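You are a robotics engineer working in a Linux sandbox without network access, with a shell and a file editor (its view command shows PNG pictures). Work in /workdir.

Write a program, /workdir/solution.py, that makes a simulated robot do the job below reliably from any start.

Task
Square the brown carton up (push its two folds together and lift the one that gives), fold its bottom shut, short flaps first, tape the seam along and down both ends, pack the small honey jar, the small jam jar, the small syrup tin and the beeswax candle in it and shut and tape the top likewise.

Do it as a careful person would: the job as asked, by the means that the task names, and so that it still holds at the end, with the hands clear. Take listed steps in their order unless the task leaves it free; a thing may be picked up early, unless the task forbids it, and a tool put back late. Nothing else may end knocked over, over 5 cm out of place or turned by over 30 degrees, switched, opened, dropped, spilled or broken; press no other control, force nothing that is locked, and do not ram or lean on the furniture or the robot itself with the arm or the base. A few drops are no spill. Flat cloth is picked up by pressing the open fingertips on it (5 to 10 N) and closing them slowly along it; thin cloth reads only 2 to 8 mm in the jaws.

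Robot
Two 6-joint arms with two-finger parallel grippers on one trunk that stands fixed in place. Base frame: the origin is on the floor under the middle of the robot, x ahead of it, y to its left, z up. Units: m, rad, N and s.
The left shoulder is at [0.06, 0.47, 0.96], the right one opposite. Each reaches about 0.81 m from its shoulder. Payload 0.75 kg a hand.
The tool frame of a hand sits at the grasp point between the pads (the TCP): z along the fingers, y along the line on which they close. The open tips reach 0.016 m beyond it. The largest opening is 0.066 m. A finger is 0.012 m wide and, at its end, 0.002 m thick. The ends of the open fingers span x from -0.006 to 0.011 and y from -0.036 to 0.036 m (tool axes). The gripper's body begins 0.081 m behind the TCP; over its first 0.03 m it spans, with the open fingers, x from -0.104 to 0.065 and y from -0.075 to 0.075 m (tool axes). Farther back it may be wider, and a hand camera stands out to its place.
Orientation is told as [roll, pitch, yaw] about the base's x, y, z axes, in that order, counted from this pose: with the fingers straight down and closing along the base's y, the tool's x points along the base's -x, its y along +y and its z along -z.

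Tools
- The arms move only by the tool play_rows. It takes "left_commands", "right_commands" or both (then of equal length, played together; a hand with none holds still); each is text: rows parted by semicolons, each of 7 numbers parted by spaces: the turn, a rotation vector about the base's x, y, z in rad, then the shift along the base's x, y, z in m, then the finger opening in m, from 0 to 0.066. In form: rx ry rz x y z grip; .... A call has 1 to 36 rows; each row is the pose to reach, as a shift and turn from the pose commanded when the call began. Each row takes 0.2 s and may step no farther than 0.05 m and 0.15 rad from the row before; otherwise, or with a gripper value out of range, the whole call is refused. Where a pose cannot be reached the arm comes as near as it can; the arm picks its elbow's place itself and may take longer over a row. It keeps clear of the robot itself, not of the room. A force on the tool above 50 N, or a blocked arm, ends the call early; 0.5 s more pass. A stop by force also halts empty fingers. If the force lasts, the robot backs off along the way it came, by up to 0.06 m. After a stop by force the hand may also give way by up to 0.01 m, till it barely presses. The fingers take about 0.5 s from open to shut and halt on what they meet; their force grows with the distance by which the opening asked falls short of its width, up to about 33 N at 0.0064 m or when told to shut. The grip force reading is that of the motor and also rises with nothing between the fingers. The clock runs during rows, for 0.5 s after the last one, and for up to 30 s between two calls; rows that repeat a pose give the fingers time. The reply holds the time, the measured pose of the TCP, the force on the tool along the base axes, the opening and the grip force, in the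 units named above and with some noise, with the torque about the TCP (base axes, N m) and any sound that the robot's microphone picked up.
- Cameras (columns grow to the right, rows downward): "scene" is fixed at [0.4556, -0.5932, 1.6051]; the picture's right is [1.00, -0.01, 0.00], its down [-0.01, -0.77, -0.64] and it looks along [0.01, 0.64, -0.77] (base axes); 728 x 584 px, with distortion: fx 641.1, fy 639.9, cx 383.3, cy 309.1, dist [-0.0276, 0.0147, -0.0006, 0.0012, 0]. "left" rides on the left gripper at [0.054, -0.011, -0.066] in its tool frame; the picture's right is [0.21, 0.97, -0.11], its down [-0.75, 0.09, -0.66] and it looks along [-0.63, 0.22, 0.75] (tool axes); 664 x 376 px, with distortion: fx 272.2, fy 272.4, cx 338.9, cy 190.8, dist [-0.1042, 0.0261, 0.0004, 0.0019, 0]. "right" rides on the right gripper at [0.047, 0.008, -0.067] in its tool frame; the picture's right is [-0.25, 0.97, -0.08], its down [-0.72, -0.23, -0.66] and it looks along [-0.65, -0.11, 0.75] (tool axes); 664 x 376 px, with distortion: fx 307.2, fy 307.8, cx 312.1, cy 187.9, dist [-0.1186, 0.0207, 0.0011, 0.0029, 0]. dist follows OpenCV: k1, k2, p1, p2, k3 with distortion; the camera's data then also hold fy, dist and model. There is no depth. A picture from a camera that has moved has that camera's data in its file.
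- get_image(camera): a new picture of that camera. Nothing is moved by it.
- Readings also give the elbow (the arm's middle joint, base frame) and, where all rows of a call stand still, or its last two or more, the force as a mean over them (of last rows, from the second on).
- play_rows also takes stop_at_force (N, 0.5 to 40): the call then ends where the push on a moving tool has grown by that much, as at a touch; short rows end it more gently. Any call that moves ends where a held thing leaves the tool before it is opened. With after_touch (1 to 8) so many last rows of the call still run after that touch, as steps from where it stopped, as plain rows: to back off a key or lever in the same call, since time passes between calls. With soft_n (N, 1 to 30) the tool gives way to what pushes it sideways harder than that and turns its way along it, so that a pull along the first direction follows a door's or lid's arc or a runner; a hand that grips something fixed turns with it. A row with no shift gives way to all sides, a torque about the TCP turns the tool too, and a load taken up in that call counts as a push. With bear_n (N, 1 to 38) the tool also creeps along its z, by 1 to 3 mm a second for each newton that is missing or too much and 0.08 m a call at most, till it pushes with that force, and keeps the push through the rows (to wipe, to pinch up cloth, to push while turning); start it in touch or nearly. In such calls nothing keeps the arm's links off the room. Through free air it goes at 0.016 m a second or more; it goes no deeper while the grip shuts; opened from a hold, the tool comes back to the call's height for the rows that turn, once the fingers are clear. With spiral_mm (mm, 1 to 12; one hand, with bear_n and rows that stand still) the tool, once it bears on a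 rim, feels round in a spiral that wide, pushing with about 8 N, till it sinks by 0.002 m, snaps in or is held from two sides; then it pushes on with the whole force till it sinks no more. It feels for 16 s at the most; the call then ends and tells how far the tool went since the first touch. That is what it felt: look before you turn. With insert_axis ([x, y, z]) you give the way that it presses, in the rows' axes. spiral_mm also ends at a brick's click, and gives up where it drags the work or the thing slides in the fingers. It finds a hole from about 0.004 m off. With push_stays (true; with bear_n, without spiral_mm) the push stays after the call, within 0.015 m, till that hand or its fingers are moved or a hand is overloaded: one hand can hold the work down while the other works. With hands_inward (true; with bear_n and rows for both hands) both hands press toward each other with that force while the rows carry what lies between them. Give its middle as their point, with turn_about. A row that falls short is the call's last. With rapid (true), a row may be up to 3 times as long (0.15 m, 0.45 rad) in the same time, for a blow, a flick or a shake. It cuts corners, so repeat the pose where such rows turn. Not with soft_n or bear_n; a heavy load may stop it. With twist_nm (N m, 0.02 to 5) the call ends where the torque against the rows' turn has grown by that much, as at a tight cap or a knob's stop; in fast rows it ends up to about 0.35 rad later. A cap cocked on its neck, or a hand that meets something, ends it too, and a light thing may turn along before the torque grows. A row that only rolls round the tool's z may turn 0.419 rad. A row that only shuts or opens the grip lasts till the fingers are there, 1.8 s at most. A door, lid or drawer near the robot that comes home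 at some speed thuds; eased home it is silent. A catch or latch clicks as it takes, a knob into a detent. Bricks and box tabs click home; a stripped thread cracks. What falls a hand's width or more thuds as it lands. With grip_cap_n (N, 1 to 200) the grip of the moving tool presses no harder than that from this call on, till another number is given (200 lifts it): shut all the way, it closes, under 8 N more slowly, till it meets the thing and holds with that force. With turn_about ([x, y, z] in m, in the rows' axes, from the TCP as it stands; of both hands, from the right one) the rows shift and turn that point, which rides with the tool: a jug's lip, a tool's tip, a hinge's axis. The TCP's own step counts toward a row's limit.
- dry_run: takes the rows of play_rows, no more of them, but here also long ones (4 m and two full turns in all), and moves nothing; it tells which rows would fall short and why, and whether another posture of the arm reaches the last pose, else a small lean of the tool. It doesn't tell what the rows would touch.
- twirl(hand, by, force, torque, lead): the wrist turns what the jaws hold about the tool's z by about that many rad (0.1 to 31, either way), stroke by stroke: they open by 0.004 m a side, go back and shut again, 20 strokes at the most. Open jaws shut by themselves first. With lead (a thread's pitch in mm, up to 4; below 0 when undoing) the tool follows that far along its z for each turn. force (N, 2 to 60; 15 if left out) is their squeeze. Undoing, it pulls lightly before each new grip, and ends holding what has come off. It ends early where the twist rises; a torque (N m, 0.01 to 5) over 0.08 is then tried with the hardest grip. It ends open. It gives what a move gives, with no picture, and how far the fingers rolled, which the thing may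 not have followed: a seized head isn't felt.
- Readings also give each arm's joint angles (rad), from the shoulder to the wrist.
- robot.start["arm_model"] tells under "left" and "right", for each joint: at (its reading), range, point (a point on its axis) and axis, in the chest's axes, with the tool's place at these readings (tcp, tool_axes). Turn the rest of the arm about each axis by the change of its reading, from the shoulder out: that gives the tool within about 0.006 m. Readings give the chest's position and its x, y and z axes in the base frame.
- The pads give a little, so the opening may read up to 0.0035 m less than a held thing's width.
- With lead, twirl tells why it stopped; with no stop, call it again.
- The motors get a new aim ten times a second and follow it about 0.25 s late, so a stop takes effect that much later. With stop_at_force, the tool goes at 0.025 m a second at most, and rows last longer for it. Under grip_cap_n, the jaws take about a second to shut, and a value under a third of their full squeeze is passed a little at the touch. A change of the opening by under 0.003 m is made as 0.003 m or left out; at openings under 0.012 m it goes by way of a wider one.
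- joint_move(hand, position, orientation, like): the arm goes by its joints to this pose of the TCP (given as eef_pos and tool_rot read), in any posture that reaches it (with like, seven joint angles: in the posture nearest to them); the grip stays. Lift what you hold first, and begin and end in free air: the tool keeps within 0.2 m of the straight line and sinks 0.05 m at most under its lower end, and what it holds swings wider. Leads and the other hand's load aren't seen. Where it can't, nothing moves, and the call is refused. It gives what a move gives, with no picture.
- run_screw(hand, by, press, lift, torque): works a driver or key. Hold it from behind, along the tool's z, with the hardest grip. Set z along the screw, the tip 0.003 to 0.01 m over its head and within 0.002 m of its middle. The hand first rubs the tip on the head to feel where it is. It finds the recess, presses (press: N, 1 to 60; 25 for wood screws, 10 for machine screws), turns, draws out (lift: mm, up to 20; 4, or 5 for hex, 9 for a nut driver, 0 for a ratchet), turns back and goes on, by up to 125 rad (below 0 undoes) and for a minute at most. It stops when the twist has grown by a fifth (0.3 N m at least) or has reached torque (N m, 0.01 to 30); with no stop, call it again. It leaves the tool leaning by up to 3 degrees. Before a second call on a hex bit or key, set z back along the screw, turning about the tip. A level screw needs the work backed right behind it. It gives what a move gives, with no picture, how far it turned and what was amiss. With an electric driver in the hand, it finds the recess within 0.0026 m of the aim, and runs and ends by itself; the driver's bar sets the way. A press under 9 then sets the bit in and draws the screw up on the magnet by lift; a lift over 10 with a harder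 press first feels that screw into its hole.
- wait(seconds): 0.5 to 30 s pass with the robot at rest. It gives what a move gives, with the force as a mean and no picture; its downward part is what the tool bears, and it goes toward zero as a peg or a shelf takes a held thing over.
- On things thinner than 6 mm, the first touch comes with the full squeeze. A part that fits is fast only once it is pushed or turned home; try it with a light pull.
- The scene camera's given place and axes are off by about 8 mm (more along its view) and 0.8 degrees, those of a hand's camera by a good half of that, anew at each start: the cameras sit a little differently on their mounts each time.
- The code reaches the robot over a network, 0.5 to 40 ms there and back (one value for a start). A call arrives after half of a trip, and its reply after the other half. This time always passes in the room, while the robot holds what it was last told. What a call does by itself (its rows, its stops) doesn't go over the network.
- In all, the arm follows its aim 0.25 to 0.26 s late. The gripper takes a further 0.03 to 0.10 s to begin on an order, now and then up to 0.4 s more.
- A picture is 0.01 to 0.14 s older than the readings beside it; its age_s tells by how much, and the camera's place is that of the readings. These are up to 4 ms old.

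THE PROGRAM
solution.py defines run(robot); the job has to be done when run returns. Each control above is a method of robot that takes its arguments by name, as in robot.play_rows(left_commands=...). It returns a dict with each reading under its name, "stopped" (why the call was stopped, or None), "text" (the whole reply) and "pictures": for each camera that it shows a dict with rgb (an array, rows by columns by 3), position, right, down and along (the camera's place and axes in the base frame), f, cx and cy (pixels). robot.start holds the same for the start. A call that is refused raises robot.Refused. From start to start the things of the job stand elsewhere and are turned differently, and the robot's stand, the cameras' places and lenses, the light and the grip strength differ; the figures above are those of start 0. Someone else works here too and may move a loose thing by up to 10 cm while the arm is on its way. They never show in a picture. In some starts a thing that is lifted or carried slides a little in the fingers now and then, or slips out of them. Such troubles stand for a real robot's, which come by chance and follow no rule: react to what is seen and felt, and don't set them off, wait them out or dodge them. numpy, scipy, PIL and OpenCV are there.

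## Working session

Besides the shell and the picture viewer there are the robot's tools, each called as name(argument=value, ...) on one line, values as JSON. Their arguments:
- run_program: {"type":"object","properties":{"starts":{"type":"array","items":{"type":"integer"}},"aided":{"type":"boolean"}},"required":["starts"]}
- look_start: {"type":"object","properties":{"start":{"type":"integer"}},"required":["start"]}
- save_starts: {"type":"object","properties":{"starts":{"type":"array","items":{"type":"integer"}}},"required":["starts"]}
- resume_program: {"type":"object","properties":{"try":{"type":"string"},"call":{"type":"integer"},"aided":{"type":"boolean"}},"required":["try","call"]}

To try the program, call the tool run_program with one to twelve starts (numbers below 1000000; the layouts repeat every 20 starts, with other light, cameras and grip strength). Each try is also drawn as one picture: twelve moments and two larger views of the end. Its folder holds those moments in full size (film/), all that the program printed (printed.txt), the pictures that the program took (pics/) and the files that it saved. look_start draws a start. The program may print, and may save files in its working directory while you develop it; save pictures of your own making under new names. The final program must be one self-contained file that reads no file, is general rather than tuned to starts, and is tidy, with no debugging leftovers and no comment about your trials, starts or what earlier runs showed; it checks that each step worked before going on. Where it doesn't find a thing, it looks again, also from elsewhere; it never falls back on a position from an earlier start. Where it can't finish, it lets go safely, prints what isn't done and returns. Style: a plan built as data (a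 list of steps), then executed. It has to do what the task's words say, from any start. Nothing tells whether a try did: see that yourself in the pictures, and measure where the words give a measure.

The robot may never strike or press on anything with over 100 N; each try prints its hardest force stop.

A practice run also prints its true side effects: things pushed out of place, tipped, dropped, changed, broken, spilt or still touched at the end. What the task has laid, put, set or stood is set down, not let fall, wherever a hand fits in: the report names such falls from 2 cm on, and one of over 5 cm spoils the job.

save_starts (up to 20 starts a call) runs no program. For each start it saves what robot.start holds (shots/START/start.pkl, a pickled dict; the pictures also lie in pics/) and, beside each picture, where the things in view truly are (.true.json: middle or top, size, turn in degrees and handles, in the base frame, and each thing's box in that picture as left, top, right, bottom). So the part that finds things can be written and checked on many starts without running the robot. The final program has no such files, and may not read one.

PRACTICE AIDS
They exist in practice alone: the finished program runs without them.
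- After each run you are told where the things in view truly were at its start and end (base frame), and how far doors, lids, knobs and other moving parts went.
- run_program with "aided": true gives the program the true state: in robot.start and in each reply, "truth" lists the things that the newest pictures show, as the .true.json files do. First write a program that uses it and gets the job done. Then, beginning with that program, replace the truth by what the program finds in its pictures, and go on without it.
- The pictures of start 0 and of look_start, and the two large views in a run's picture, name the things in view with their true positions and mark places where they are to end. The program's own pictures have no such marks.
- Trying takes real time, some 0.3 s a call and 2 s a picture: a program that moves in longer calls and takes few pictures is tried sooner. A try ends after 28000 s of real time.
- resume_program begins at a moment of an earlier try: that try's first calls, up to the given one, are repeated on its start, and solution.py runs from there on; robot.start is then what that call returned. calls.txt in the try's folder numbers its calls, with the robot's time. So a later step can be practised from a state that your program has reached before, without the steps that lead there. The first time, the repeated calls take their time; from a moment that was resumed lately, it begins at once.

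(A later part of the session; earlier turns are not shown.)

run_program(starts=[970,971,972,973,974,975,976,977,978,979])

```text
start 970: the program ran to its end; ended at 1033 s after 503 calls; force stops 0; side effects: none; picture: runs/145_start970/film.png
truly, at the start (base frame, m): brown carton middle [0.432, 0.001, 0.741], turned -101.0 degrees; small honey jar middle [0.551, -0.329, 0.773], turned -87.0 degrees; brown carton inside top [0.389, 0.01, 0.827], turned -101.0 degrees; small jam jar middle [0.328, 0.307, 0.77], turned -108.0 degrees; small syrup tin middle [0.553, 0.254, 0.774], turned 112.0 degrees; beeswax candle middle [0.384, -0.319, 0.768], turned -48.0 degrees; brown carton back bottom flap middle [0.307, -0.147, 0.75], turned to 0.0 degrees (shut 90.0, open 0.0); brown carton left bottom flap middle [0.351, 0.053, 0.747], turned to 0.0 degrees (shut 90.0, open 0.0); brown carton right bottom flap middle [0.303, -0.182, 0.744], turned to -0.0 degrees (shut 90.0, open 0.0); brown carton front bottom flap middle [0.34, 0.02, 0.741], turned to 0.0 degrees (shut 90.0, open 0.0); brown carton back wall middle [0.399, -0.165, 0.75], turned to 178.0 degrees (shut 90.0, open 0.0); brown carton left wall middle [0.439, 0.036, 0.747], turned to 2.0 degrees (shut 90.0, open 0.0); brown carton back top flap middle [0.491, -0.184, 0.75], turned to 0.0 degrees (shut 90.0, open 0.0); brown carton left top flap middle [0.527, 0.018, 0.747], turned to 0.0 degrees (shut 90.0, open 0.0); brown carton front top flap middle [0.524, -0.017, 0.741], turned to 0.0 degrees (shut 90.0, open 0.0)
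truly, at the end (base frame, m): brown carton middle [0.448, -0.01, 0.791], turned -48.0 degrees; red tape gun middle [0.409, -0.481, 0.768], turned -17.0 degrees; brown carton back top flap middle [0.353, -0.1, 0.842], turned to 90.2 degrees (shut 90.0, open 0.0); brown carton back wall middle [0.321, -0.128, 0.791], turned to 91.5 degrees (shut 90.0, open 0.0); brown carton right wall middle [0.465, -0.16, 0.791], turned to 88.5 degrees (shut 90.0, open 0.0)
truly, parts that move: brown carton back bottom flap turns from 90 (shut) to 0 (open) degrees: 0 at the start, -1.6 to 90.3 on the way, 90 at the end; brown carton left bottom flap turns from 90 (shut) to 0 (open) degrees: 0 at the start, 0 to 134.5 on the way, 89.7 at the end; brown carton right bottom flap turns from 90 (shut) to 0 (open) degrees: -0 at the start, -0 to 99.8 on the way, 89.7 at the end; brown carton front bottom flap turns from 90 (shut) to 0 (open) degrees: 0 at the start, -1.4 to 90.3 on the way, 90 at the end; brown carton back wall turns from 90 (shut) to 0 (open) degrees: 178 at the start, 82.7 to 178 on the way, 91.5 at the end; brown carton left wall turns from 90 (shut) to 0 (open) degrees: 2 at the start, 2 to 97.3 on the way, 88.5 at the end; brown carton back top flap turns from 90 (shut) to 0 (open) degrees: 0 at the start, -11 to 90.3 on the way, 90.2 at the end; brown carton left top flap turns from 90 (shut) to 0 (open) degrees: 0 at the start, 0 to 148.6 on the way, 90 at the end
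Could not square the carton up: the move was stopped in row 1 (left hand): the held thing left the tool; the commanded pose is now the measured one
The job is done.

start 971: the program ran to its end; ended at 1061 s after 461 calls; force stops 0; side effects: none; picture: runs/145_start971/film.png
truly, at the start (base frame, m): brown carton middle [0.381, -0.037, 0.746], turned -85.0 degrees; small honey jar middle [0.366, -0.356, 0.779], turned -151.0 degrees; brown carton inside top [0.337, -0.041, 0.833], turned -85.0 degrees; small jam jar middle [0.637, -0.384, 0.776], turned 58.0 degrees; small syrup tin middle [0.475, 0.291, 0.78], turned 8.0 degrees; beeswax candle middle [0.436, 0.157, 0.773], turned 2.0 degrees; brown carton left wall middle [0.378, -0.002, 0.753], turned to 2.0 degrees (shut 90.0, open 0.0); brown carton left bottom flap middle [0.289, -0.009, 0.753], turned to 0.0 degrees (shut 90.0, open 0.0); brown carton front bottom flap middle [0.288, -0.045, 0.746], turned to 0.0 degrees (shut 90.0, open 0.0); brown carton left top flap middle [0.468, 0.005, 0.753], turned to 0.0 degrees (shut 90.0, open 0.0); brown carton front top flap middle [0.475, -0.029, 0.746], turned to 0.0 degrees (shut 90.0, open 0.0); brown carton back bottom flap middle [0.301, -0.214, 0.756], turned to 0.0 degrees (shut 90.0, open 0.0); brown carton back wall middle [0.395, -0.206, 0.756], turned to 178.0 degrees (shut 90.0, open 0.0); brown carton back top flap middle [0.488, -0.199, 0.756], turned to 0.0 degrees (shut 90.0, open 0.0); red tape gun middle [0.387, -0.531, 0.774], turned -10.0 degrees; carton leaflet middle [0.73, -0.112, 0.877], turned -106.0 degrees
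truly, at the end (base frame, m): brown carton middle [0.429, -0.015, 0.797], turned -51.0 degrees; red tape gun middle [0.378, -0.522, 0.774], turned 0.0 degrees; brown carton right top flap middle [0.411, -0.132, 0.844], turned to 90.0 degrees (shut 90.0, open 0.0); brown carton back top flap middle [0.329, -0.099, 0.847], turned to 90.2 degrees (shut 90.0, open 0.0); brown carton back wall middle [0.296, -0.126, 0.797], turned to 91.1 degrees (shut 90.0, open 0.0); brown carton right wall middle [0.438, -0.166, 0.797], turned to 88.9 degrees (shut 90.0, open 0.0)
truly, parts that move: brown carton left wall turns from 90 (shut) to 0 (open) degrees: 2 at the start, 2 to 95.6 on the way, 88.9 at the end; brown carton left bottom flap turns from 90 (shut) to 0 (open) degrees: 0 at the start, 0 to 148.5 on the way, 89.7 at the end; brown carton front bottom flap turns from 90 (shut) to 0 (open) degrees: 0 at the start, -1.2 to 90.3 on the way, 90 at the end; brown carton left top flap turns from 90 (shut) to 0 (open) degrees: 0 at the start, 0 to 148.7 on the way, 90 at the end; brown carton front top flap turns from 90 (shut) to 0 (open) degrees: 0 at the start, -10.2 to 90.3 on the way, 90.3 at the end; brown carton back bottom flap turns from 90 (shut) to 0 (open) degrees: 0 at the start, -1.7 to 90.3 on the way, 90 at the end; brown carton back wall turns from 90 (shut) to 0 (open) degrees: 178 at the start, 84.4 to 178 on the way, 91.1 at the end; brown carton back top flap turns from 90 (shut) to 0 (open) degrees: 0 at the start, -11.5 to 90.3 on the way, 90.2 at the end
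The job is done.

start 972: the program ran to its end; ended at 1065 s after 509 calls; force stops 0; side effects: none; picture: runs/145_start972/film.png
truly, at the start (base frame, m): small honey jar middle [0.598, 0.182, 0.767], turned -10.0 degrees; brown carton inside top [0.426, -0.016, 0.822], turned -87.0 degrees; small jam jar middle [0.678, -0.378, 0.764], turned 4.0 degrees; small syrup tin middle [0.472, -0.345, 0.769], turned -77.0 degrees; beeswax candle middle [0.684, 0.157, 0.763], turned -61.0 degrees; brown carton back bottom flap middle [0.387, -0.189, 0.745], turned to 0.0 degrees (shut 90.0, open 0.0); brown carton right bottom flap middle [0.393, -0.223, 0.738], turned to -0.0 degrees (shut 90.0, open 0.0); brown carton back wall middle [0.48, -0.183, 0.745], turned to 178.0 degrees (shut 90.0, open 0.0); brown carton right wall middle [0.483, -0.218, 0.738], turned to 2.0 degrees (shut 90.0, open 0.0); brown carton front bottom flap middle [0.377, -0.019, 0.735], turned to 0.0 degrees (shut 90.0, open 0.0); brown carton left bottom flap middle [0.378, 0.016, 0.742], turned to 0.0 degrees (shut 90.0, open 0.0); brown carton left wall middle [0.468, 0.022, 0.742], turned to 2.0 degrees (shut 90.0, open 0.0); brown carton back top flap middle [0.574, -0.177, 0.745], turned to 0.0 degrees (shut 90.0, open 0.0); brown carton right top flap middle [0.572, -0.213, 0.738], turned to -0.0 degrees (shut 90.0, open 0.0)
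truly, at the end (base frame, m): brown carton middle [0.506, -0.005, 0.786], turned -46.0 degrees; brown carton back wall middle [0.381, -0.127, 0.786], turned to 90.8 degrees (shut 90.0, open 0.0); brown carton back top flap middle [0.413, -0.097, 0.836], turned to 90.2 degrees (shut 90.0, open 0.0); red tape gun middle [0.597, -0.526, 0.762], turned 54.0 degrees; brown carton right top flap middle [0.497, -0.123, 0.832], turned to 90.0 degrees (shut 90.0, open 0.0)
truly, parts that move: brown carton back bottom flap turns from 90 (shut) to 0 (open) degrees: 0 at the start, -1.9 to 90.3 on the way, 90 at the end; brown carton right bottom flap turns from 90 (shut) to 0 (open) degrees: -0 at the start, -0 to 99.8 on the way, 89.7 at the end; brown carton back wall turns from 90 (shut) to 0 (open) degrees: 178 at the start, 86.3 to 178 on the way, 90.8 at the end; brown carton right wall turns from 90 (shut) to 0 (open) degrees: 2 at the start, 2 to 93.7 on the way, 89.2 at the end; brown carton front bottom flap turns from 90 (shut) to 0 (open) degrees: 0 at the start, 0 to 90.3 on the way, 90 at the end; brown carton left bottom flap turns from 90 (shut) to 0 (open) degrees: 0 at the start, 0 to 148.8 on the way, 89.8 at the end; brown carton left wall turns from 90 (shut) to 0 (open) degrees: 2 at the start, 2 to 93.7 on the way, 89.2 at the end; brown carton back top flap turns from 90 (shut) to 0 (open) degrees: 0 at the start, -11.1 to 90.3 on the way, 90.2 at the end
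The job is done.

start 973: the program ran to its end; ended at 364 s after 304 calls; force stops 0; side effects: none; picture: runs/145_start973/film.png
truly, at the start (base frame, m): brown carton middle [0.444, 0.042, 0.735], turned -107.0 degrees; small honey jar middle [0.374, -0.336, 0.767], turned 171.0 degrees; brown carton inside top [0.402, 0.055, 0.821], turned -107.0 degrees; small jam jar middle [0.673, -0.358, 0.764], turned -95.0 degrees; small syrup tin middle [0.667, 0.221, 0.768], turned -142.0 degrees; beeswax candle middle [0.449, 0.247, 0.763], turned 96.0 degrees; brown carton back bottom flap middle [0.305, -0.094, 0.745], turned to 0.0 degrees (shut 90.0, open 0.0); brown carton back wall middle [0.395, -0.121, 0.745], turned to 178.0 degrees (shut 90.0, open 0.0); brown carton left bottom flap middle [0.368, 0.101, 0.742], turned to 0.0 degrees (shut 90.0, open 0.0); brown carton left wall middle [0.455, 0.075, 0.742], turned to 2.0 degrees (shut 90.0, open 0.0); brown carton front bottom flap middle [0.355, 0.069, 0.735], turned to 0.0 degrees (shut 90.0, open 0.0); brown carton back top flap middle [0.485, -0.148, 0.745], turned to 0.0 degrees (shut 90.0, open 0.0); brown carton left top flap middle [0.541, 0.049, 0.742], turned to 0.0 degrees (shut 90.0, open 0.0); brown carton front top flap middle [0.534, 0.014, 0.735], turned to 0.0 degrees (shut 90.0, open 0.0)
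truly, at the end (base frame, m): brown carton middle [0.444, 0.042, 0.735], turned -107.0 degrees; small honey jar middle [0.374, -0.336, 0.767], turned 171.0 degrees; small jam jar middle [0.673, -0.358, 0.764], turned -95.0 degrees; small syrup tin middle [0.667, 0.221, 0.768], turned -142.0 degrees; beeswax candle middle [0.449, 0.247, 0.763], turned 96.0 degrees; red tape gun middle [0.496, -0.505, 0.762], turned -41.0 degrees; brown carton right wall middle [0.385, -0.155, 0.738], turned to 2.0 degrees (shut 90.0, open 0.0); brown carton right bottom flap middle [0.299, -0.128, 0.738], turned to -0.0 degrees (shut 90.0, open 0.0); brown carton right top flap middle [0.471, -0.181, 0.738], turned to -0.0 degrees (shut 90.0, open 0.0)
truly, parts that move: brown carton back bottom flap turns from 90 (shut) to 0 (open) degrees: 0 at the start, 0 to 0 on the way, 0 at the end; brown carton back wall turns from 90 (shut) to 0 (open) degrees: 178 at the start, 178 to 178 on the way, 178 at the end; brown carton left bottom flap turns from 90 (shut) to 0 (open) degrees: 0 at the start, 0 to 0 on the way, 0 at the end; brown carton left wall turns from 90 (shut) to 0 (open) degrees: 2 at the start, 2 to 2 on the way, 2 at the end; brown carton front bottom flap turns from 90 (shut) to 0 (open) degrees: 0 at the start, 0 to 0 on the way, 0 at the end; brown carton back top flap turns from 90 (shut) to 0 (open) degrees: 0 at the start, 0 to 0 on the way, 0 at the end; brown carton left top flap turns from 90 (shut) to 0 (open) degrees: 0 at the start, 0 to 0 on the way, 0 at the end; brown carton front top flap turns from 90 (shut) to 0 (open) degrees: 0 at the start, 0 to 0 on the way, 0 at the end
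Could not find the carton, the things and the tape gun: the flat carton is not to be seen
Could not find the carton, the things and the tape gun: the flat carton is not to be seen
Could not find the carton, the things and the tape gun: the flat carton is not to be seen
Could not find the carton, the things and the tape gun: the flat carton is not to be seen
Could not find the carton, the things and the tape gun: the flat carton is not to be seen
Not done: find the carton, the things and the tape gun; square the carton up; stand the carton bottom up; fold the bottom's first short flap; fold the bottom's other flaps; tape the bottom; turn the carton over; bend the top's long flaps out; pack the honey jar; pack the jam jar; pack the syrup tin; pack the candle; fold the top's first short flap; fold the top's other flaps; tape the top; take the hands clear

start 974: the program ran to its end; ended at 1009 s after 471 calls; force stops 0; side effects: none; picture: runs/145_start974/film.png
truly, at the start (base frame, m): brown carton middle [0.427, 0.095, 0.736], turned -103.0 degrees; small honey jar middle [0.278, 0.257, 0.768], turned 31.0 degrees; brown carton inside top [0.383, 0.105, 0.823], turned -103.0 degrees; small jam jar middle [0.535, -0.313, 0.765], turned -167.0 degrees; small syrup tin middle [0.387, 0.31, 0.77], turned -9.0 degrees; beeswax candle middle [0.296, -0.29, 0.763], turned 106.0 degrees; brown carton back bottom flap middle [0.297, -0.049, 0.746], turned to 0.0 degrees (shut 90.0, open 0.0); brown carton left bottom flap middle [0.347, 0.15, 0.743], turned to 0.0 degrees (shut 90.0, open 0.0); brown carton right bottom flap middle [0.292, -0.084, 0.739], turned to -0.0 degrees (shut 90.0, open 0.0); brown carton back wall middle [0.388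, -0.07, 0.746], turned to 178.0 degrees (shut 90.0, open 0.0); brown carton left wall middle [0.435, 0.129, 0.743], turned to 2.0 degrees (shut 90.0, open 0.0); brown carton front bottom flap middle [0.335, 0.117, 0.736], turned to 0.0 degrees (shut 90.0, open 0.0); brown carton back top flap middle [0.479, -0.092, 0.746], turned to 0.0 degrees (shut 90.0, open 0.0); brown carton left top flap middle [0.522, 0.109, 0.743], turned to 0.0 degrees (shut 90.0, open 0.0); brown carton front top flap middle [0.518, 0.074, 0.736], turned to 0.0 degrees (shut 90.0, open 0.0)
truly, at the end (base frame, m): brown carton middle [0.477, -0.005, 0.786], turned -48.0 degrees; red tape gun middle [0.427, -0.419, 0.763], turned -3.0 degrees; brown carton back wall middle [0.351, -0.124, 0.786], turned to 91.6 degrees (shut 90.0, open 0.0); brown carton back top flap middle [0.383, -0.096, 0.837], turned to 90.2 degrees (shut 90.0, open 0.0); brown carton right wall middle [0.496, -0.155, 0.786], turned to 88.4 degrees (shut 90.0, open 0.0)
truly, parts that move: brown carton back bottom flap turns from 90 (shut) to 0 (open) degrees: 0 at the start, -1.2 to 90.3 on the way, 90 at the end; brown carton left bottom flap turns from 90 (shut) to 0 (open) degrees: 0 at the start, 0 to 138.1 on the way, 89.7 at the end; brown carton right bottom flap turns from 90 (shut) to 0 (open) degrees: -0 at the start, -0 to 95.9 on the way, 89.7 at the end; brown carton back wall turns from 90 (shut) to 0 (open) degrees: 178 at the start, 83.7 to 178 on the way, 91.6 at the end; brown carton left wall turns from 90 (shut) to 0 (open) degrees: 2 at the start, 2 to 96.3 on the way, 88.4 at the end; brown carton front bottom flap turns from 90 (shut) to 0 (open) degrees: 0 at the start, -0.8 to 90.3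 on the way, 90 at the end; brown carton back top flap turns from 90 (shut) to 0 (open) degrees: 0 at the start, -11.1 to 90.3 on the way, 90.2 at the end; brown carton left top flap turns from 90 (shut) to 0 (open) degrees: 0 at the start, 0 to 147.8 on the way, 90 at the end
The job is done.

start 975: the program ran to its end; ended at 1070 s after 492 calls; force stops 0; side effects: none; picture: runs/145_start975/film.png
truly, at the start (base frame, m): brown carton middle [0.446, -0.018, 0.733], turned -98.0 degrees; small honey jar middle [0.365, -0.369, 0.765], turned -106.0 degrees; brown carton inside top [0.402, -0.012, 0.82], turned -98.0 degrees; small jam jar middle [0.65, 0.203, 0.762], turned -90.0 degrees; small syrup tin middle [0.668, -0.295, 0.767], turned -20.0 degrees; beeswax candle middle [0.512, 0.196, 0.761], turned -111.0 degrees; brown carton back bottom flap middle [0.328, -0.173, 0.743], turned to 0.0 degrees (shut 90.0, open 0.0); brown carton back wall middle [0.421, -0.186, 0.743], turned to 178.0 degrees (shut 90.0, open 0.0); brown carton front bottom flap middle [0.353, -0.005, 0.733], turned to 0.0 degrees (shut 90.0, open 0.0); brown carton back top flap middle [0.514, -0.2, 0.743], turned to 0.0 degrees (shut 90.0, open 0.0); brown carton left bottom flap middle [0.362, 0.03, 0.74], turned to 0.0 degrees (shut 90.0, open 0.0); brown carton left wall middle [0.451, 0.016, 0.74], turned to 2.0 degrees (shut 90.0, open 0.0); brown carton front top flap middle [0.539, -0.032, 0.733], turned to 0.0 degrees (shut 90.0, open 0.0); brown carton left top flap middle [0.54, 0.003, 0.74], turned to 0.0 degrees (shut 90.0, open 0.0)
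truly, at the end (base frame, m): brown carton middle [0.468, -0.009, 0.784], turned -47.0 degrees; brown carton back wall middle [0.344, -0.131, 0.784], turned to 91.4 degrees (shut 90.0, open 0.0); brown carton back top flap middle [0.375, -0.101, 0.834], turned to 90.2 degrees (shut 90.0, open 0.0); brown carton right top flap middle [0.459, -0.128, 0.83], turned to 90.0 degrees (shut 90.0, open 0.0); brown carton right wall middle [0.489, -0.158, 0.784], turned to 88.6 degrees (shut 90.0, open 0.0)
truly, parts that move: brown carton back bottom flap turns from 90 (shut) to 0 (open) degrees: 0 at the start, -1.3 to 90.3 on the way, 90 at the end; brown carton back wall turns from 90 (shut) to 0 (open) degrees: 178 at the start, 83.1 to 178 on the way, 91.4 at the end; brown carton front bottom flap turns from 90 (shut) to 0 (open) degrees: 0 at the start, -0.3 to 90.3 on the way, 90 at the end; brown carton back top flap turns from 90 (shut) to 0 (open) degrees: 0 at the start, -7.4 to 90.3 on the way, 90.2 at the end; brown carton left bottom flap turns from 90 (shut) to 0 (open) degrees: 0 at the start, 0 to 140.6 on the way, 89.7 at the end; brown carton left wall turns from 90 (shut) to 0 (open) degrees: 2 at the start, 2 to 96.9 on the way, 88.6 at the end; brown carton front top flap turns from 90 (shut) to 0 (open) degrees: 0 at the start, -10.3 to 90.3 on the way, 90.3 at the end; brown carton left top flap turns from 90 (shut) to 0 (open) degrees: 0 at the start, 0 to 148.6 on the way, 90 at the end
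The job is done.

start 976: the program ran to its end; ended at 1049 s after 496 calls; force stops 0; side effects: none; picture: runs/145_start976/film.png
truly, at the start (base frame, m): brown carton middle [0.416, 0.063, 0.733], turned -83.0 degrees; small honey jar middle [0.71, -0.224, 0.766], turned 157.0 degrees; brown carton inside top [0.371, 0.058, 0.82], turned -83.0 degrees; small jam jar middle [0.439, -0.287, 0.763], turned 106.0 degrees; small syrup tin middle [0.354, 0.277, 0.767], turned 40.0 degrees; beeswax candle middle [0.552, 0.247, 0.76], turned -174.0 degrees; brown carton left wall middle [0.411, 0.098, 0.74], turned to 2.0 degrees (shut 90.0, open 0.0); brown carton back bottom flap middle [0.344, -0.117, 0.743], turned to 0.0 degrees (shut 90.0, open 0.0); brown carton left bottom flap middle [0.322, 0.087, 0.74], turned to 0.0 degrees (shut 90.0, open 0.0); brown carton right bottom flap middle [0.352, -0.151, 0.736], turned to -0.0 degrees (shut 90.0, open 0.0); brown carton left top flap middle [0.5, 0.109, 0.74], turned to 0.0 degrees (shut 90.0, open 0.0); brown carton back wall middle [0.437, -0.105, 0.743], turned to 178.0 degrees (shut 90.0, open 0.0); brown carton front bottom flap middle [0.322, 0.051, 0.733], turned to 0.0 degrees (shut 90.0, open 0.0); brown carton right wall middle [0.441, -0.14, 0.736], turned to 2.0 degrees (shut 90.0, open 0.0); brown carton front top flap middle [0.509, 0.075, 0.733], turned to 0.0 degrees (shut 90.0, open 0.0); brown carton back top flap middle [0.53, -0.094, 0.743], turned to 0.0 degrees (shut 90.0, open 0.0)
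truly, at the end (base frame, m): brown carton middle [0.469, -0.012, 0.784], turned -45.0 degrees; brown carton back wall middle [0.349, -0.138, 0.784], turned to 91.7 degrees (shut 90.0, open 0.0); brown carton back top flap middle [0.38, -0.108, 0.835], turned to 90.2 degrees (shut 90.0, open 0.0); red tape gun middle [0.551, -0.402, 0.761], turned -2.0 degrees; brown carton right top flap middle [0.463, -0.132, 0.831], turned to 90.0 degrees (shut 90.0, open 0.0); brown carton right wall middle [0.495, -0.162, 0.784], turned to 88.3 degrees (shut 90.0, open 0.0)
truly, parts that move: brown carton left wall turns from 90 (shut) to 0 (open) degrees: 2 at the start, 2 to 94.2 on the way, 88.3 at the end; brown carton back bottom flap turns from 90 (shut) to 0 (open) degrees: 0 at the start, -1.9 to 90.3 on the way, 90 at the end; brown carton left bottom flap turns from 90 (shut) to 0 (open) degrees: 0 at the start, 0 to 127.3 on the way, 89.7 at the end; brown carton right bottom flap turns from 90 (shut) to 0 (open) degrees: -0 at the start, -0 to 98 on the way, 89.7 at the end; brown carton left top flap turns from 90 (shut) to 0 (open) degrees: 0 at the start, 0 to 149 on the way, 90 at the end; brown carton back wall turns from 90 (shut) to 0 (open) degrees: 178 at the start, 85.8 to 178 on the way, 91.7 at the end; brown carton front bottom flap turns from 90 (shut) to 0 (open) degrees: 0 at the start, -0.9 to 90.3 on the way, 90 at the end; brown carton right wall turns from 90 (shut) to 0 (open) degrees: 2 at the start, 2 to 94.2 on the way, 88.3 at the end
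The job is done.

start 977: the program ran to its end; ended at 1066 s after 498 calls; force stops 0; side effects: none; picture: runs/145_start977/film.png
truly, at the start (base frame, m): brown carton middle [0.462, -0.03, 0.736], turned -112.0 degrees; small honey jar middle [0.543, 0.199, 0.768], turned -14.0 degrees; brown carton inside top [0.42, -0.013, 0.823], turned -112.0 degrees; small jam jar middle [0.362, -0.368, 0.765], turned 153.0 degrees; small syrup tin middle [0.6, -0.336, 0.77], turned 118.0 degrees; beeswax candle middle [0.634, 0.213, 0.762], turned -167.0 degrees; brown carton back bottom flap middle [0.311, -0.152, 0.746], turned to 0.0 degrees (shut 90.0, open 0.0); brown carton back wall middle [0.398, -0.188, 0.746], turned to 178.0 degrees (shut 90.0, open 0.0); brown carton front bottom flap middle [0.375, 0.005, 0.736], turned to 0.0 degrees (shut 90.0, open 0.0); brown carton left bottom flap middle [0.392, 0.036, 0.743], turned to 0.0 degrees (shut 90.0, open 0.0); brown carton back top flap middle [0.485, -0.223, 0.746], turned to 0.0 degrees (shut 90.0, open 0.0); brown carton left wall middle [0.475, 0.002, 0.743], turned to 2.0 degrees (shut 90.0, open 0.0); brown carton front top flap middle [0.549, -0.066, 0.736], turned to 0.0 degrees (shut 90.0, open 0.0); brown carton left top flap middle [0.558, -0.032, 0.743], turned to 0.0 degrees (shut 90.0, open 0.0)
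truly, at the end (base frame, m): brown carton middle [0.459, -0.013, 0.786], turned -48.0 degrees; brown carton back wall middle [0.336, -0.135, 0.786], turned to 92.3 degrees (shut 90.0, open 0.0); brown carton back top flap middle [0.368, -0.106, 0.837], turned to 90.2 degrees (shut 90.0, open 0.0); red tape gun middle [0.531, -0.535, 0.763], turned -24.0 degrees; brown carton right top flap middle [0.45, -0.133, 0.833], turned to 90.0 degrees (shut 90.0, open 0.0); brown carton right wall middle [0.48, -0.164, 0.786], turned to 87.7 degrees (shut 90.0, open 0.0)
truly, parts that move: brown carton back bottom flap turns from 90 (shut) to 0 (open) degrees: 0 at the start, -1 to 90.3 on the way, 90 at the end; brown carton back wall turns from 90 (shut) to 0 (open) degrees: 178 at the start, 83.3 to 178 on the way, 92.3 at the end; brown carton front bottom flap turns from 90 (shut) to 0 (open) degrees: 0 at the start, -1 to 90.3 on the way, 90 at the end; brown carton left bottom flap turns from 90 (shut) to 0 (open) degrees: 0 at the start, 0 to 133 on the way, 89.7 at the end; brown carton back top flap turns from 90 (shut) to 0 (open) degrees: 0 at the start, -10.6 to 90.3 on the way, 90.2 at the end; brown carton left wall turns from 90 (shut) to 0 (open) degrees: 2 at the start, 2 to 96.7 on the way, 87.7 at the end; brown carton front top flap turns from 90 (shut) to 0 (open) degrees: 0 at the start, -10.4 to 90.3 on the way, 90.3 at the end; brown carton left top flap turns from 90 (shut) to 0 (open) degrees: 0 at the start, 0 to 149 on the way, 90 at the end
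The job is done.

start 978: the program ran to its end; ended at 1097 s after 570 calls; force stops 0; side effects: none; picture: runs/145_start978/film.png
truly, at the start (base frame, m): brown carton middle [0.432, 0.033, 0.738], turned -85.0 degrees; small honey jar middle [0.64, 0.285, 0.771], turned -42.0 degrees; brown carton inside top [0.388, 0.029, 0.825], turned -85.0 degrees; small jam jar middle [0.405, -0.379, 0.768], turned -94.0 degrees; small syrup tin middle [0.581, -0.296, 0.772], turned 60.0 degrees; beeswax candle middle [0.412, 0.337, 0.765], turned 126.0 degrees; brown carton left wall middle [0.429, 0.068, 0.745], turned to 2.0 degrees (shut 90.0, open 0.0); brown carton left bottom flap middle [0.339, 0.06, 0.745], turned to 0.0 degrees (shut 90.0, open 0.0); brown carton front bottom flap middle [0.339, 0.024, 0.738], turned to 0.0 degrees (shut 90.0, open 0.0); brown carton left top flap middle [0.519, 0.076, 0.745], turned to 0.0 degrees (shut 90.0, open 0.0); brown carton front top flap middle [0.526, 0.041, 0.738], turned to 0.0 degrees (shut 90.0, open 0.0); brown carton back bottom flap middle [0.354, -0.145, 0.748], turned to 0.0 degrees (shut 90.0, open 0.0); brown carton back wall middle [0.448, -0.136, 0.748], turned to 178.0 degrees (shut 90.0, open 0.0); brown carton back top flap middle [0.541, -0.128, 0.748], turned to 0.0 degrees (shut 90.0, open 0.0)
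truly, at the end (base frame, m): brown carton middle [0.467, -0.008, 0.789], turned -46.0 degrees; small jam jar middle [0.426, -0.132, 0.775], turned 100.0 degrees; beeswax candle middle [0.37, -0.084, 0.769], turned -41.0 degrees; red tape gun middle [0.439, -0.487, 0.764], turned 107.0 degrees; brown carton back top flap middle [0.364, -0.109, 0.87], turned to 44.9 degrees (shut 90.0, open 0.0); brown carton back wall middle [0.343, -0.13, 0.789], turned to 90.5 degrees (shut 90.0, open 0.0); brown carton right top flap middle [0.459, -0.126, 0.838], turned to 87.3 degrees (shut 90.0, open 0.0); brown carton right wall middle [0.489, -0.157, 0.789], turned to 89.5 degrees (shut 90.0, open 0.0)
truly, parts that move: brown carton left wall turns from 90 (shut) to 0 (open) degrees: 2 at the start, 2 to 98.8 on the way, 89.5 at the end; brown carton left bottom flap turns from 90 (shut) to 0 (open) degrees: 0 at the start, 0 to 148.4 on the way, 89.7 at the end; brown carton front bottom flap turns from 90 (shut) to 0 (open) degrees: 0 at the start, -1.2 to 90.3 on the way, 90 at the end; brown carton left top flap turns from 90 (shut) to 0 (open) degrees: 0 at the start, 0 to 148.8 on the way, 87.8 at the end; brown carton front top flap turns from 90 (shut) to 0 (open) degrees: 0 at the start, -12.1 to 90.3 on the way, 53 at the end; brown carton back bottom flap turns from 90 (shut) to 0 (open) degrees: 0 at the start, -0.7 to 90.3 on the way, 90 at the end; brown carton back wall turns from 90 (shut) to 0 (open) degrees: 178 at the start, 81.2 to 178 on the way, 90.5 at the end; brown carton back top flap turns from 90 (shut) to 0 (open) degrees: 0 at the start, -11.1 to 90.3 on the way, 44.9 at the end
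Could not tape the top: the move was stopped in row 10 (right hand): the held thing left the tool; the commanded pose is now the measured one
Could not take the hands clear: the tape gun is not to be seen
Could not tape the top: the tape gun is not to be seen
Could not tape the top: the tape gun is not to be seen
Could not tape the top: the tape gun is not to be seen
Could not tape the top: the tape gun is not to be seen
Not done: tape the top; take the hands clear

start 979: the program ran to its end; ended at 1100 s after 570 calls; force stops 0; side effects: none; picture: runs/145_start979/film.png
truly, at the start (base frame, m): brown carton middle [0.483, 0.007, 0.74], turned -115.0 degrees; small honey jar middle [0.467, 0.236, 0.772], turned -171.0 degrees; brown carton inside top [0.442, 0.026, 0.827], turned -115.0 degrees; small jam jar middle [0.536, 0.163, 0.769], turned -10.0 degrees; small syrup tin middle [0.555, -0.388, 0.774], turned 31.0 degrees; beeswax candle middle [0.41, -0.324, 0.768], turned -176.0 degrees; brown carton back wall middle [0.41, -0.147, 0.75], turned to 178.0 degrees (shut 90.0, open 0.0); brown carton back bottom flap middle [0.326, -0.107, 0.75], turned to 0.0 degrees (shut 90.0, open 0.0); brown carton back top flap middle [0.495, -0.187, 0.75], turned to 0.0 degrees (shut 90.0, open 0.0); brown carton left bottom flap middle [0.416, 0.077, 0.747], turned to 0.0 degrees (shut 90.0, open 0.0); brown carton front bottom flap middle [0.398, 0.047, 0.74], turned to 0.0 degrees (shut 90.0, open 0.0); brown carton front top flap middle [0.568, -0.033, 0.74], turned to 0.0 degrees (shut 90.0, open 0.0); brown carton left wall middle [0.498, 0.039, 0.747], turned to 2.0 degrees (shut 90.0, open 0.0); red tape gun middle [0.449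, -0.518, 0.767], turned 41.0 degrees; brown carton left top flap middle [0.579, 0.0, 0.747], turned to 0.0 degrees (shut 90.0, open 0.0); carton leaflet middle [0.736, -0.068, 0.871], turned -98.0 degrees
truly, at the end (base frame, m): brown carton middle [0.439, -0.015, 0.791], turned -50.0 degrees; red tape gun middle [0.447, -0.519, 0.767], turned 41.0 degrees; brown carton right top flap middle [0.424, -0.134, 0.837], turned to 90.0 degrees (shut 90.0, open 0.0); brown carton back top flap middle [0.343, -0.103, 0.841], turned to 90.2 degrees (shut 90.0, open 0.0); brown carton back wall middle [0.31, -0.131, 0.791], turned to 91.8 degrees (shut 90.0, open 0.0); brown carton right wall middle [0.453, -0.166, 0.791], turned to 88.2 degrees (shut 90.0, open 0.0)
truly, parts that move: brown carton back wall turns from 90 (shut) to 0 (open) degrees: 178 at the start, 84 to 178 on the way, 91.8 at the end; brown carton back bottom flap turns from 90 (shut) to 0 (open) degrees: 0 at the start, -1.5 to 90.3 on the way, 90 at the end; brown carton back top flap turns from 90 (shut) to 0 (open) degrees: 0 at the start, -11.1 to 90.3 on the way, 90.2 at the end; brown carton left bottom flap turns from 90 (shut) to 0 (open) degrees: 0 at the start, 0 to 134.7 on the way, 89.7 at the end; brown carton front bottom flap turns from 90 (shut) to 0 (open) degrees: 0 at the start, -1.2 to 90.3 on the way, 90 at the end; brown carton front top flap turns from 90 (shut) to 0 (open) degrees: 0 at the start, -12.2 to 90.3 on the way, 90.3 at the end; brown carton left wall turns from 90 (shut) to 0 (open) degrees: 2 at the start, 2 to 96 on the way, 88.2 at the end; brown carton left top flap turns from 90 (shut) to 0 (open) degrees: 0 at the start, 0 to 148.9 on the way, 90 at the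 end
Could not square the carton up: the move was stopped in row 6 (left hand): the held thing left the tool; the commanded pose is now the measured one
Could not square the carton up: the move was stopped in row 5 (left hand): the held thing left the tool; the commanded pose is now the measured one
Could not tape the top: the move was stopped in row 36 (right hand): the held thing left the tool; the commanded pose is now the measured one
The job is done.
```

```bash
cd /workdir; ls runs | tail -12; ls runs/145_start973 runs/145_start973/pics; cat runs/145_start973/printed.txt | tail -20; wc -l dev/p*.py
```

```text
143_start968
144_start968
145_start970
145_start971
145_start972
145_start973
145_start974
145_start975
145_start976
145_start977
145_start978
145_start979
runs/145_start973:
calls.txt
film
film.png
pics
printed.txt
solution.py

runs/145_start973/pics:
000_left.json
000_left.png
000_right.json
000_right.png
000_scene.json
000_scene.png
004_left.json
004_left.png
005_right.json
005_right.png
006_scene.json
006_scene.png
008_left.json
008_left.png
009_right.json
009_right.png
011_left.json
011_left.png
012_right.json
012_right.png
015_left.json
015_left.png
016_right.json
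016_right.png
017_scene.json
017_scene.png
019_left.json
019_left.png
020_right.json
020_right.png
022_left.json
022_left.png
023_right.json
023_right.png
026_left.json
026_left.png
027_right.json
027_right.png
028_scene.json
028_scene.png
031_left.json
031_left.png
033_left.json
033_left.png
035_left.json
035_left.png
038_left.json
038_left.png
040_left.json
040_left.png
042_left.json
042_left.png
045_left.json
045_left.png
047_left.json
047_left.png
050_right.json
050_right.png
052_right.json
052_right.png
054_right.json
054_right.png
057_right.json
057_right.png
059_right.json
059_right.png
061_right.json
061_right.png
064_right.json
064_right.png
066_right.json
066_right.png
076_left.json
076_left.png
077_right.json
077_right.png
078_scene.json
078_scene.png
080_left.json
080_left.png
081_right.json
081_right.png
083_left.json
083_left.png
084_right.json
084_right.png
087_left.json
087_left.png
088_right.json
088_right.png
089_scene.json
089_scene.png
091_left.json
091_left.png
092_right.json
092_right.png
094_left.json
094_left.png
095_right.json
095_right.png
098_left.json
098_left.png
099_right.json
099_right.png
100_scene.json
100_scene.png
103_left.json
103_left.png
105_left.json
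105_left.png
107_left.json
107_left.png
110_left.json
110_left.png
112_left.json
112_left.png
114_left.json
114_left.png
117_left.json
117_left.png
119_left.json
119_left.png
122_right.json
122_right.png
124_right.json
124_right.png
126_right.json
126_right.png
129_right.json
129_right.png
131_right.json
131_right.png
133_right.json
133_right.png
136_right.json
136_right.png
138_right.json
138_right.png
147_left.json
147_left.png
148_right.json
148_right.png
149_scene.json
149_scene.png
151_left.json
151_left.png
152_right.json
152_right.png
154_left.json
154_left.png
155_right.json
155_right.png
157_left.json
157_left.png
158_right.json
158_right.png
159_scene.json
159_scene.png
161_left.json
161_left.png
162_right.json
162_right.png
164_left.json
164_left.png
165_right.json
165_right.png
167_left.json
167_left.png
168_right.json
168_right.png
169_scene.json
169_scene.png
171_left.json
171_left.png
174_left.json
174_left.png
176_left.json
176_left.png
178_left.json
178_left.png
181_left.json
181_left.png
183_left.json
183_left.png
185_left.json
185_left.png
188_right.json
188_right.png
190_right.json
190_right.png
192_right.json
192_right.png
195_right.json
195_right.png
197_right.json
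197_right.png
199_right.json
199_right.png
201_right.json
201_right.png
210_left.json
210_left.png
211_right.json
211_right.png
212_scene.json
212_scene.png
214_left.json
214_left.png
215_right.json
215_right.png
217_left.json
217_left.png
218_right.json
218_right.png
220_left.json
220_left.png
221_right.json
221_right.png
222_scene.json
222_scene.png
224_left.json
224_left.png
225_right.json
225_right.png
227_left.json
227_left.png
228_right.json
228_right.png
230_left.json
230_left.png
231_right.json
231_right.png
232_scene.json
232_scene.png
234_left.json
234_left.png
236_left.json
236_left.png
239_left.json
239_left.png
241_left.json
241_left.png
243_left.json
243_left.png
245_left.json
245_left.png
247_left.json
247_left.png
250_right.json
250_right.png
252_right.json
252_right.png
254_right.json
254_right.png
256_right.json
256_right.png
258_right.json
258_right.png
261_right.json
261_right.png
263_right.json
263_right.png
271_left.json
271_left.png
272_right.json
272_right.png
273_scene.json
273_scene.png
275_left.json
275_left.png
276_right.json
276_right.png
278_left.json
278_left.png
279_right.json
279_right.png
281_left.json
281_left.png
282_right.json
282_right.png
283_scene.json
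283_scene.png
285_left.json
285_left.png
286_right.json
286_right.png
288_left.json
288_left.png
289_right.json
289_right.png
291_left.json
291_left.png
292_right.json
292_right.png
293_scene.json
293_scene.png
295_left.json
295_left.png
297_left.json
297_left.png
301_left.json
301_left.png
303_left.json
303_left.png
305_left.json
305_left.png
307_left.json
307_left.png
309_left.json
309_left.png
312_left.json
312_left.png
314_right.json
314_right.png
316_right.json
316_right.png
320_right.json
320_right.png
322_right.json
322_right.png
324_right.json
324_right.png
326_right.json
326_right.png
328_right.json
328_right.png
330_right.json
330_right.png
Could not find the carton, the things and the tape gun: the flat carton is not to be seen
Could not find the carton, the things and the tape gun: the flat carton is not to be seen
Could not find the carton, the things and the tape gun: the flat carton is not to be seen
Could not find the carton, the things and the tape gun: the flat carton is not to be seen
Could not find the carton, the things and the tape gun: the flat carton is not to be seen
Not done: find the carton, the things and the tape gun; square the carton up; stand the carton bottom up; fold the bottom's first short flap; fold the bottom's other flaps; tape the bottom; turn the carton over; bend the top's long flaps out; pack the honey jar; pack the jam jar; pack the syrup tin; pack the candle; fold the top's first short flap; fold the top's other flaps; tape the top; take the hands clear
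   312 dev/p0_core.py
    73 dev/p1_sight.py
   151 dev/p2_flat.py
   372 dev/p3_things.py
   208 dev/p4_carton.py
    92 dev/p5_robot.py
   367 dev/p6_work.py
   723 dev/p7_job.py
    52 dev/p8_plan.py
    14 dev/plot.py
  2364 total
```

```bash
cd /workdir/dev; cat p2_flat.py
```

```text
def cardness(tones):
    """How much the tones look like card that faces up, from 0 to 1."""
    off = (tones - CARD_TONE) / vec(0.035, 0.04, 0.25)
    return np.exp(-0.5 * np.sum(off * off, axis=-1) ** 2)


def greyness(tones):
    """Whether the tones may be the robot's own."""
    return np.hypot(tones[..., 0], tones[..., 1]) < 0.15


def lattice(*axes):
    return np.stack(np.meshgrid(*axes, indexing="ij"), -1)


def adjust(unknowns, misses, rounds=2):
    """Robust least squares, in place. Unknowns are (values, expected values, spreads); misses count in their spreads."""
    for _ in range(rounds):
        base, slopes = misses(), []
        for values, _, spreads in unknowns:
            for i, spread in enumerate(spreads):
                values[i] += spread * 1e-3
                slopes.append((misses() - base) * 1e3)
                values[i] -= spread * 1e-3
        slopes = np.array(slopes)
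        weighted = slopes / (1 + (2 * base) ** 2)
        drift = np.concatenate([(values - expected) / spreads for values, expected, spreads in unknowns])
        steps = np.linalg.solve(weighted @ slopes.T + np.eye(len(drift)), -weighted @ base - drift)
        for values, _, spreads in unknowns:
            values += steps[:len(values)] * spreads
            steps = steps[len(values):]


# ---------------------------------------------------------------- the flat carton, and calibration on it

TABLE_GUESS = 0.74
ARM_SPREAD = np.r_[np.radians([1, 0.5, 0.5, 3, 2, 2, 0.5, 0.5, 0.5]), 0.003, 0.003, 0.003]
HAND_CAMERA_SPREAD = np.r_[0.003, 0.003, 0.006, [rad(0.3)] * 3]
SCENE_CAMERA_SPREAD = np.r_[0.005, 0.005, 0.01, [rad(0.5)] * 3]


def flat_outline():
    """Points on the upper edges of the flat carton and the ways out from them, in the frame of its lowest wall."""
    edges = [((-0.045, -0.29), (0.045, -0.29), -Y), ((-0.045, 0.12), (0.045, 0.12), Y)]
    for s in (-1, 1):
        edges += [((0.137 * s, -0.28), (0.137 * s, -0.06), X * s), ((0.1333 * s, -0.04), (0.1333 * s, 0.11), X * s),
                  ((0.06 * s, -0.288), (0.128 * s, -0.288), -Y), ((0.06 * s, 0.118), (0.125 * s, 0.118), Y),
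                  ((0.06 * s, -0.052), (0.128 * s, -0.052), Y)]
    points = [(x, y, np.interp(y, (-0.29, -0.051, -0.049, 0.12), (0.0131, 0.0134, 0.013, 0.0077)), *out)
              for a, b, out in edges for x, y in np.linspace(a, b, round(norm(np.subtract(a, b)) / 0.012) + 1)]
    return np.hsplit(np.array(points), 2)


def table_frame(place):
    x, y, z, yaw = place
    return Pose((x, y, z), rotv(Z * yaw))


def across(view, points, along, out):
    """Pixels of edge points, and unit steps in the picture across the edge toward its outside."""
    pose = view.pose
    pixels = view.project(points, pose)
    run = view.project(points + along * 1e-4, pose) - pixels
    normals = run[:, ::-1] * (1, -1) / (np.linalg.norm(run, axis=1, keepdims=True) + 1e-12)
    outward = np.sum((view.project(points + out * 1e-4, pose) - pixels) * normals, axis=1, keepdims=True)
    return pixels, normals * np.sign(outward)


def learn_casts(views):
    """The card is the one large patch of even light brown ahead of the robot; its tone tells each camera's cast."""
    grid = lattice(np.arange(0.25, 0.65, 0.01), np.arange(-0.3, 0.3, 0.01), [TABLE_GUESS]).reshape(-1, 3)
    seen = collections.defaultdict(list)
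    for view in views:
        pixels = view.project(grid)
        seen[view.camera].append(view.tones(pixels[view.holds(pixels)]))
    for camera, tones in seen.items():
        samples = np.vstack(tones) + camera.cast - CARD_TONE
        if len(samples) >= 300:
            likelihoods = np.exp(-0.5 * np.sum((samples / (0.12, 0.14, 0.25)) ** 2, axis=1))
            scaled = samples / (0.012, 0.012, 0.12)
            crowd = max((np.sum((scaled - trial) ** 2, axis=1) < 1 for trial in scaled[::len(scaled) // 300]), key=likelihoods.dot)
            camera.cast = samples[crowd].mean(axis=0)


def rough_flat(views):
    """Slides and turns the flat carton's rectangle over a map of where the pictures show card."""
    cell = 0.01
    grid = lattice(np.arange(0.1, 0.85, cell), np.arange(-0.55, 0.55, cell), [TABLE_GUESS + 0.01])[:, :, 0]
    card, seen = np.zeros(grid.shape[:2]), np.zeros(grid.shape[:2])
    for view in views:
        pixels = view.project(grid)
        tones = view.tones(pixels)
        shown = view.holds(pixels) & ~greyness(tones)
        card += shown * cardness(tones)
        seen += shown
    votes = (card - 0.4 * seen) / (seen + 1)
    window = lattice(np.arange(-26, 27) * cell, np.arange(-26, 27) * cell, [0])[:, :, 0]
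    best = (-1, None)
    for yaw in range(-88, 90, 4):
        inside = np.all(np.abs(window @ spin(Z, yaw)) < (0.135, 0.205, 1), axis=-1)
        score = cv2.filter2D(votes, -1, inside / inside.sum(), borderType=cv2.BORDER_CONSTANT)
        if score.max() > best[0]:
            middle = grid[np.unravel_index(score.argmax(), score.shape)]
            best = (score.max(), np.r_[middle + spin(Z, yaw) @ vec(0, 0.085, -0.01), rad(yaw)])
    return best


def flat_edges(view, frame, reach):
    """Where the card ends in the picture, within reach of each point of the outline."""
    points, out = flat_outline()
    world, out = frame @ points, out @ frame.R.T
    pixels, normals = across(view, world, np.cross(out, Z), out)
    scale = np.sum((view.project(world + out * 1e-3) - pixels) * normals, axis=1) / 1e-3
    offsets = np.linspace(-1, 1, 61) * (reach * scale + 5)[:, None]
    line = pixels[:, None] + offsets[..., None] * normals[:, None]
    tones = view.tones(line)
    card = cardness(tones) * view.holds(line)
    end = np.cumsum(card - 0.5, axis=1).argmax(axis=1)
    rough = line[np.arange(len(line)), end]
    close = rough[:, None] + np.arange(-3.5, 3.6, 0.25)[:, None] * normals[:, None]
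    light = np.exp(view.tones(close)[..., 2])
    drop = light[:, :-4] - light[:, 4:]
    found = close[np.arange(len(line)), drop.argmax(axis=1) + 2]
    beyond = found[:, None] + vec(3, 5, 8)[:, None] * normals[:, None]
    good = (view.holds(pixels) & view.holds(beyond).all(axis=1) & (end > 5) & (end < 58) & (drop.max(axis=1) > 0.04)
            & (cardness(view.tones(found - 4 * normals)) > 0.5) & ~greyness(view.tones(beyond)).any(axis=1) & (scale > 250))
    if reach > 0.008:
        good &= np.abs(points[:, 1] + 0.052) > 1e-4
    cut_face = np.sum((view.project(world - Z * 0.004) - pixels) * normals, axis=1).clip(0)
    return points[good], found[good], (normals / np.hypot(1.5 + reach * scale / 2, cut_face)[:, None])[good]


def fit_flat(views, place, cameras=()):
    """Fits the flat carton's place to its outline in all the views; with cameras, also its height and their and their arms' errors."""
    unknowns = [(place, place.copy(), vec(0.1, 0.1, 0.01 if cameras else 1e-5, 0.5))]
    for camera in cameras:
        unknowns.append((camera.errors, 0, HAND_CAMERA_SPREAD if camera.arm else SCENE_CAMERA_SPREAD))
        if camera.arm:
            unknowns.append((camera.arm.errors, 0, ARM_SPREAD))

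    def misses():
        frame = table_frame(place)
        return np.concatenate([np.sum((view.project(frame @ points) - found) * weights, axis=1)
                               for view, (points, found, weights) in zip(views, edges)])

    for reach in (0.06, 0.04, 0.02, 0.01, 0.005, 0.002, 0.0, 0.0):
        edges = [flat_edges(view, table_frame(place), reach) for view in views]
        adjust(unknowns, misses)
    return edges, misses()
```

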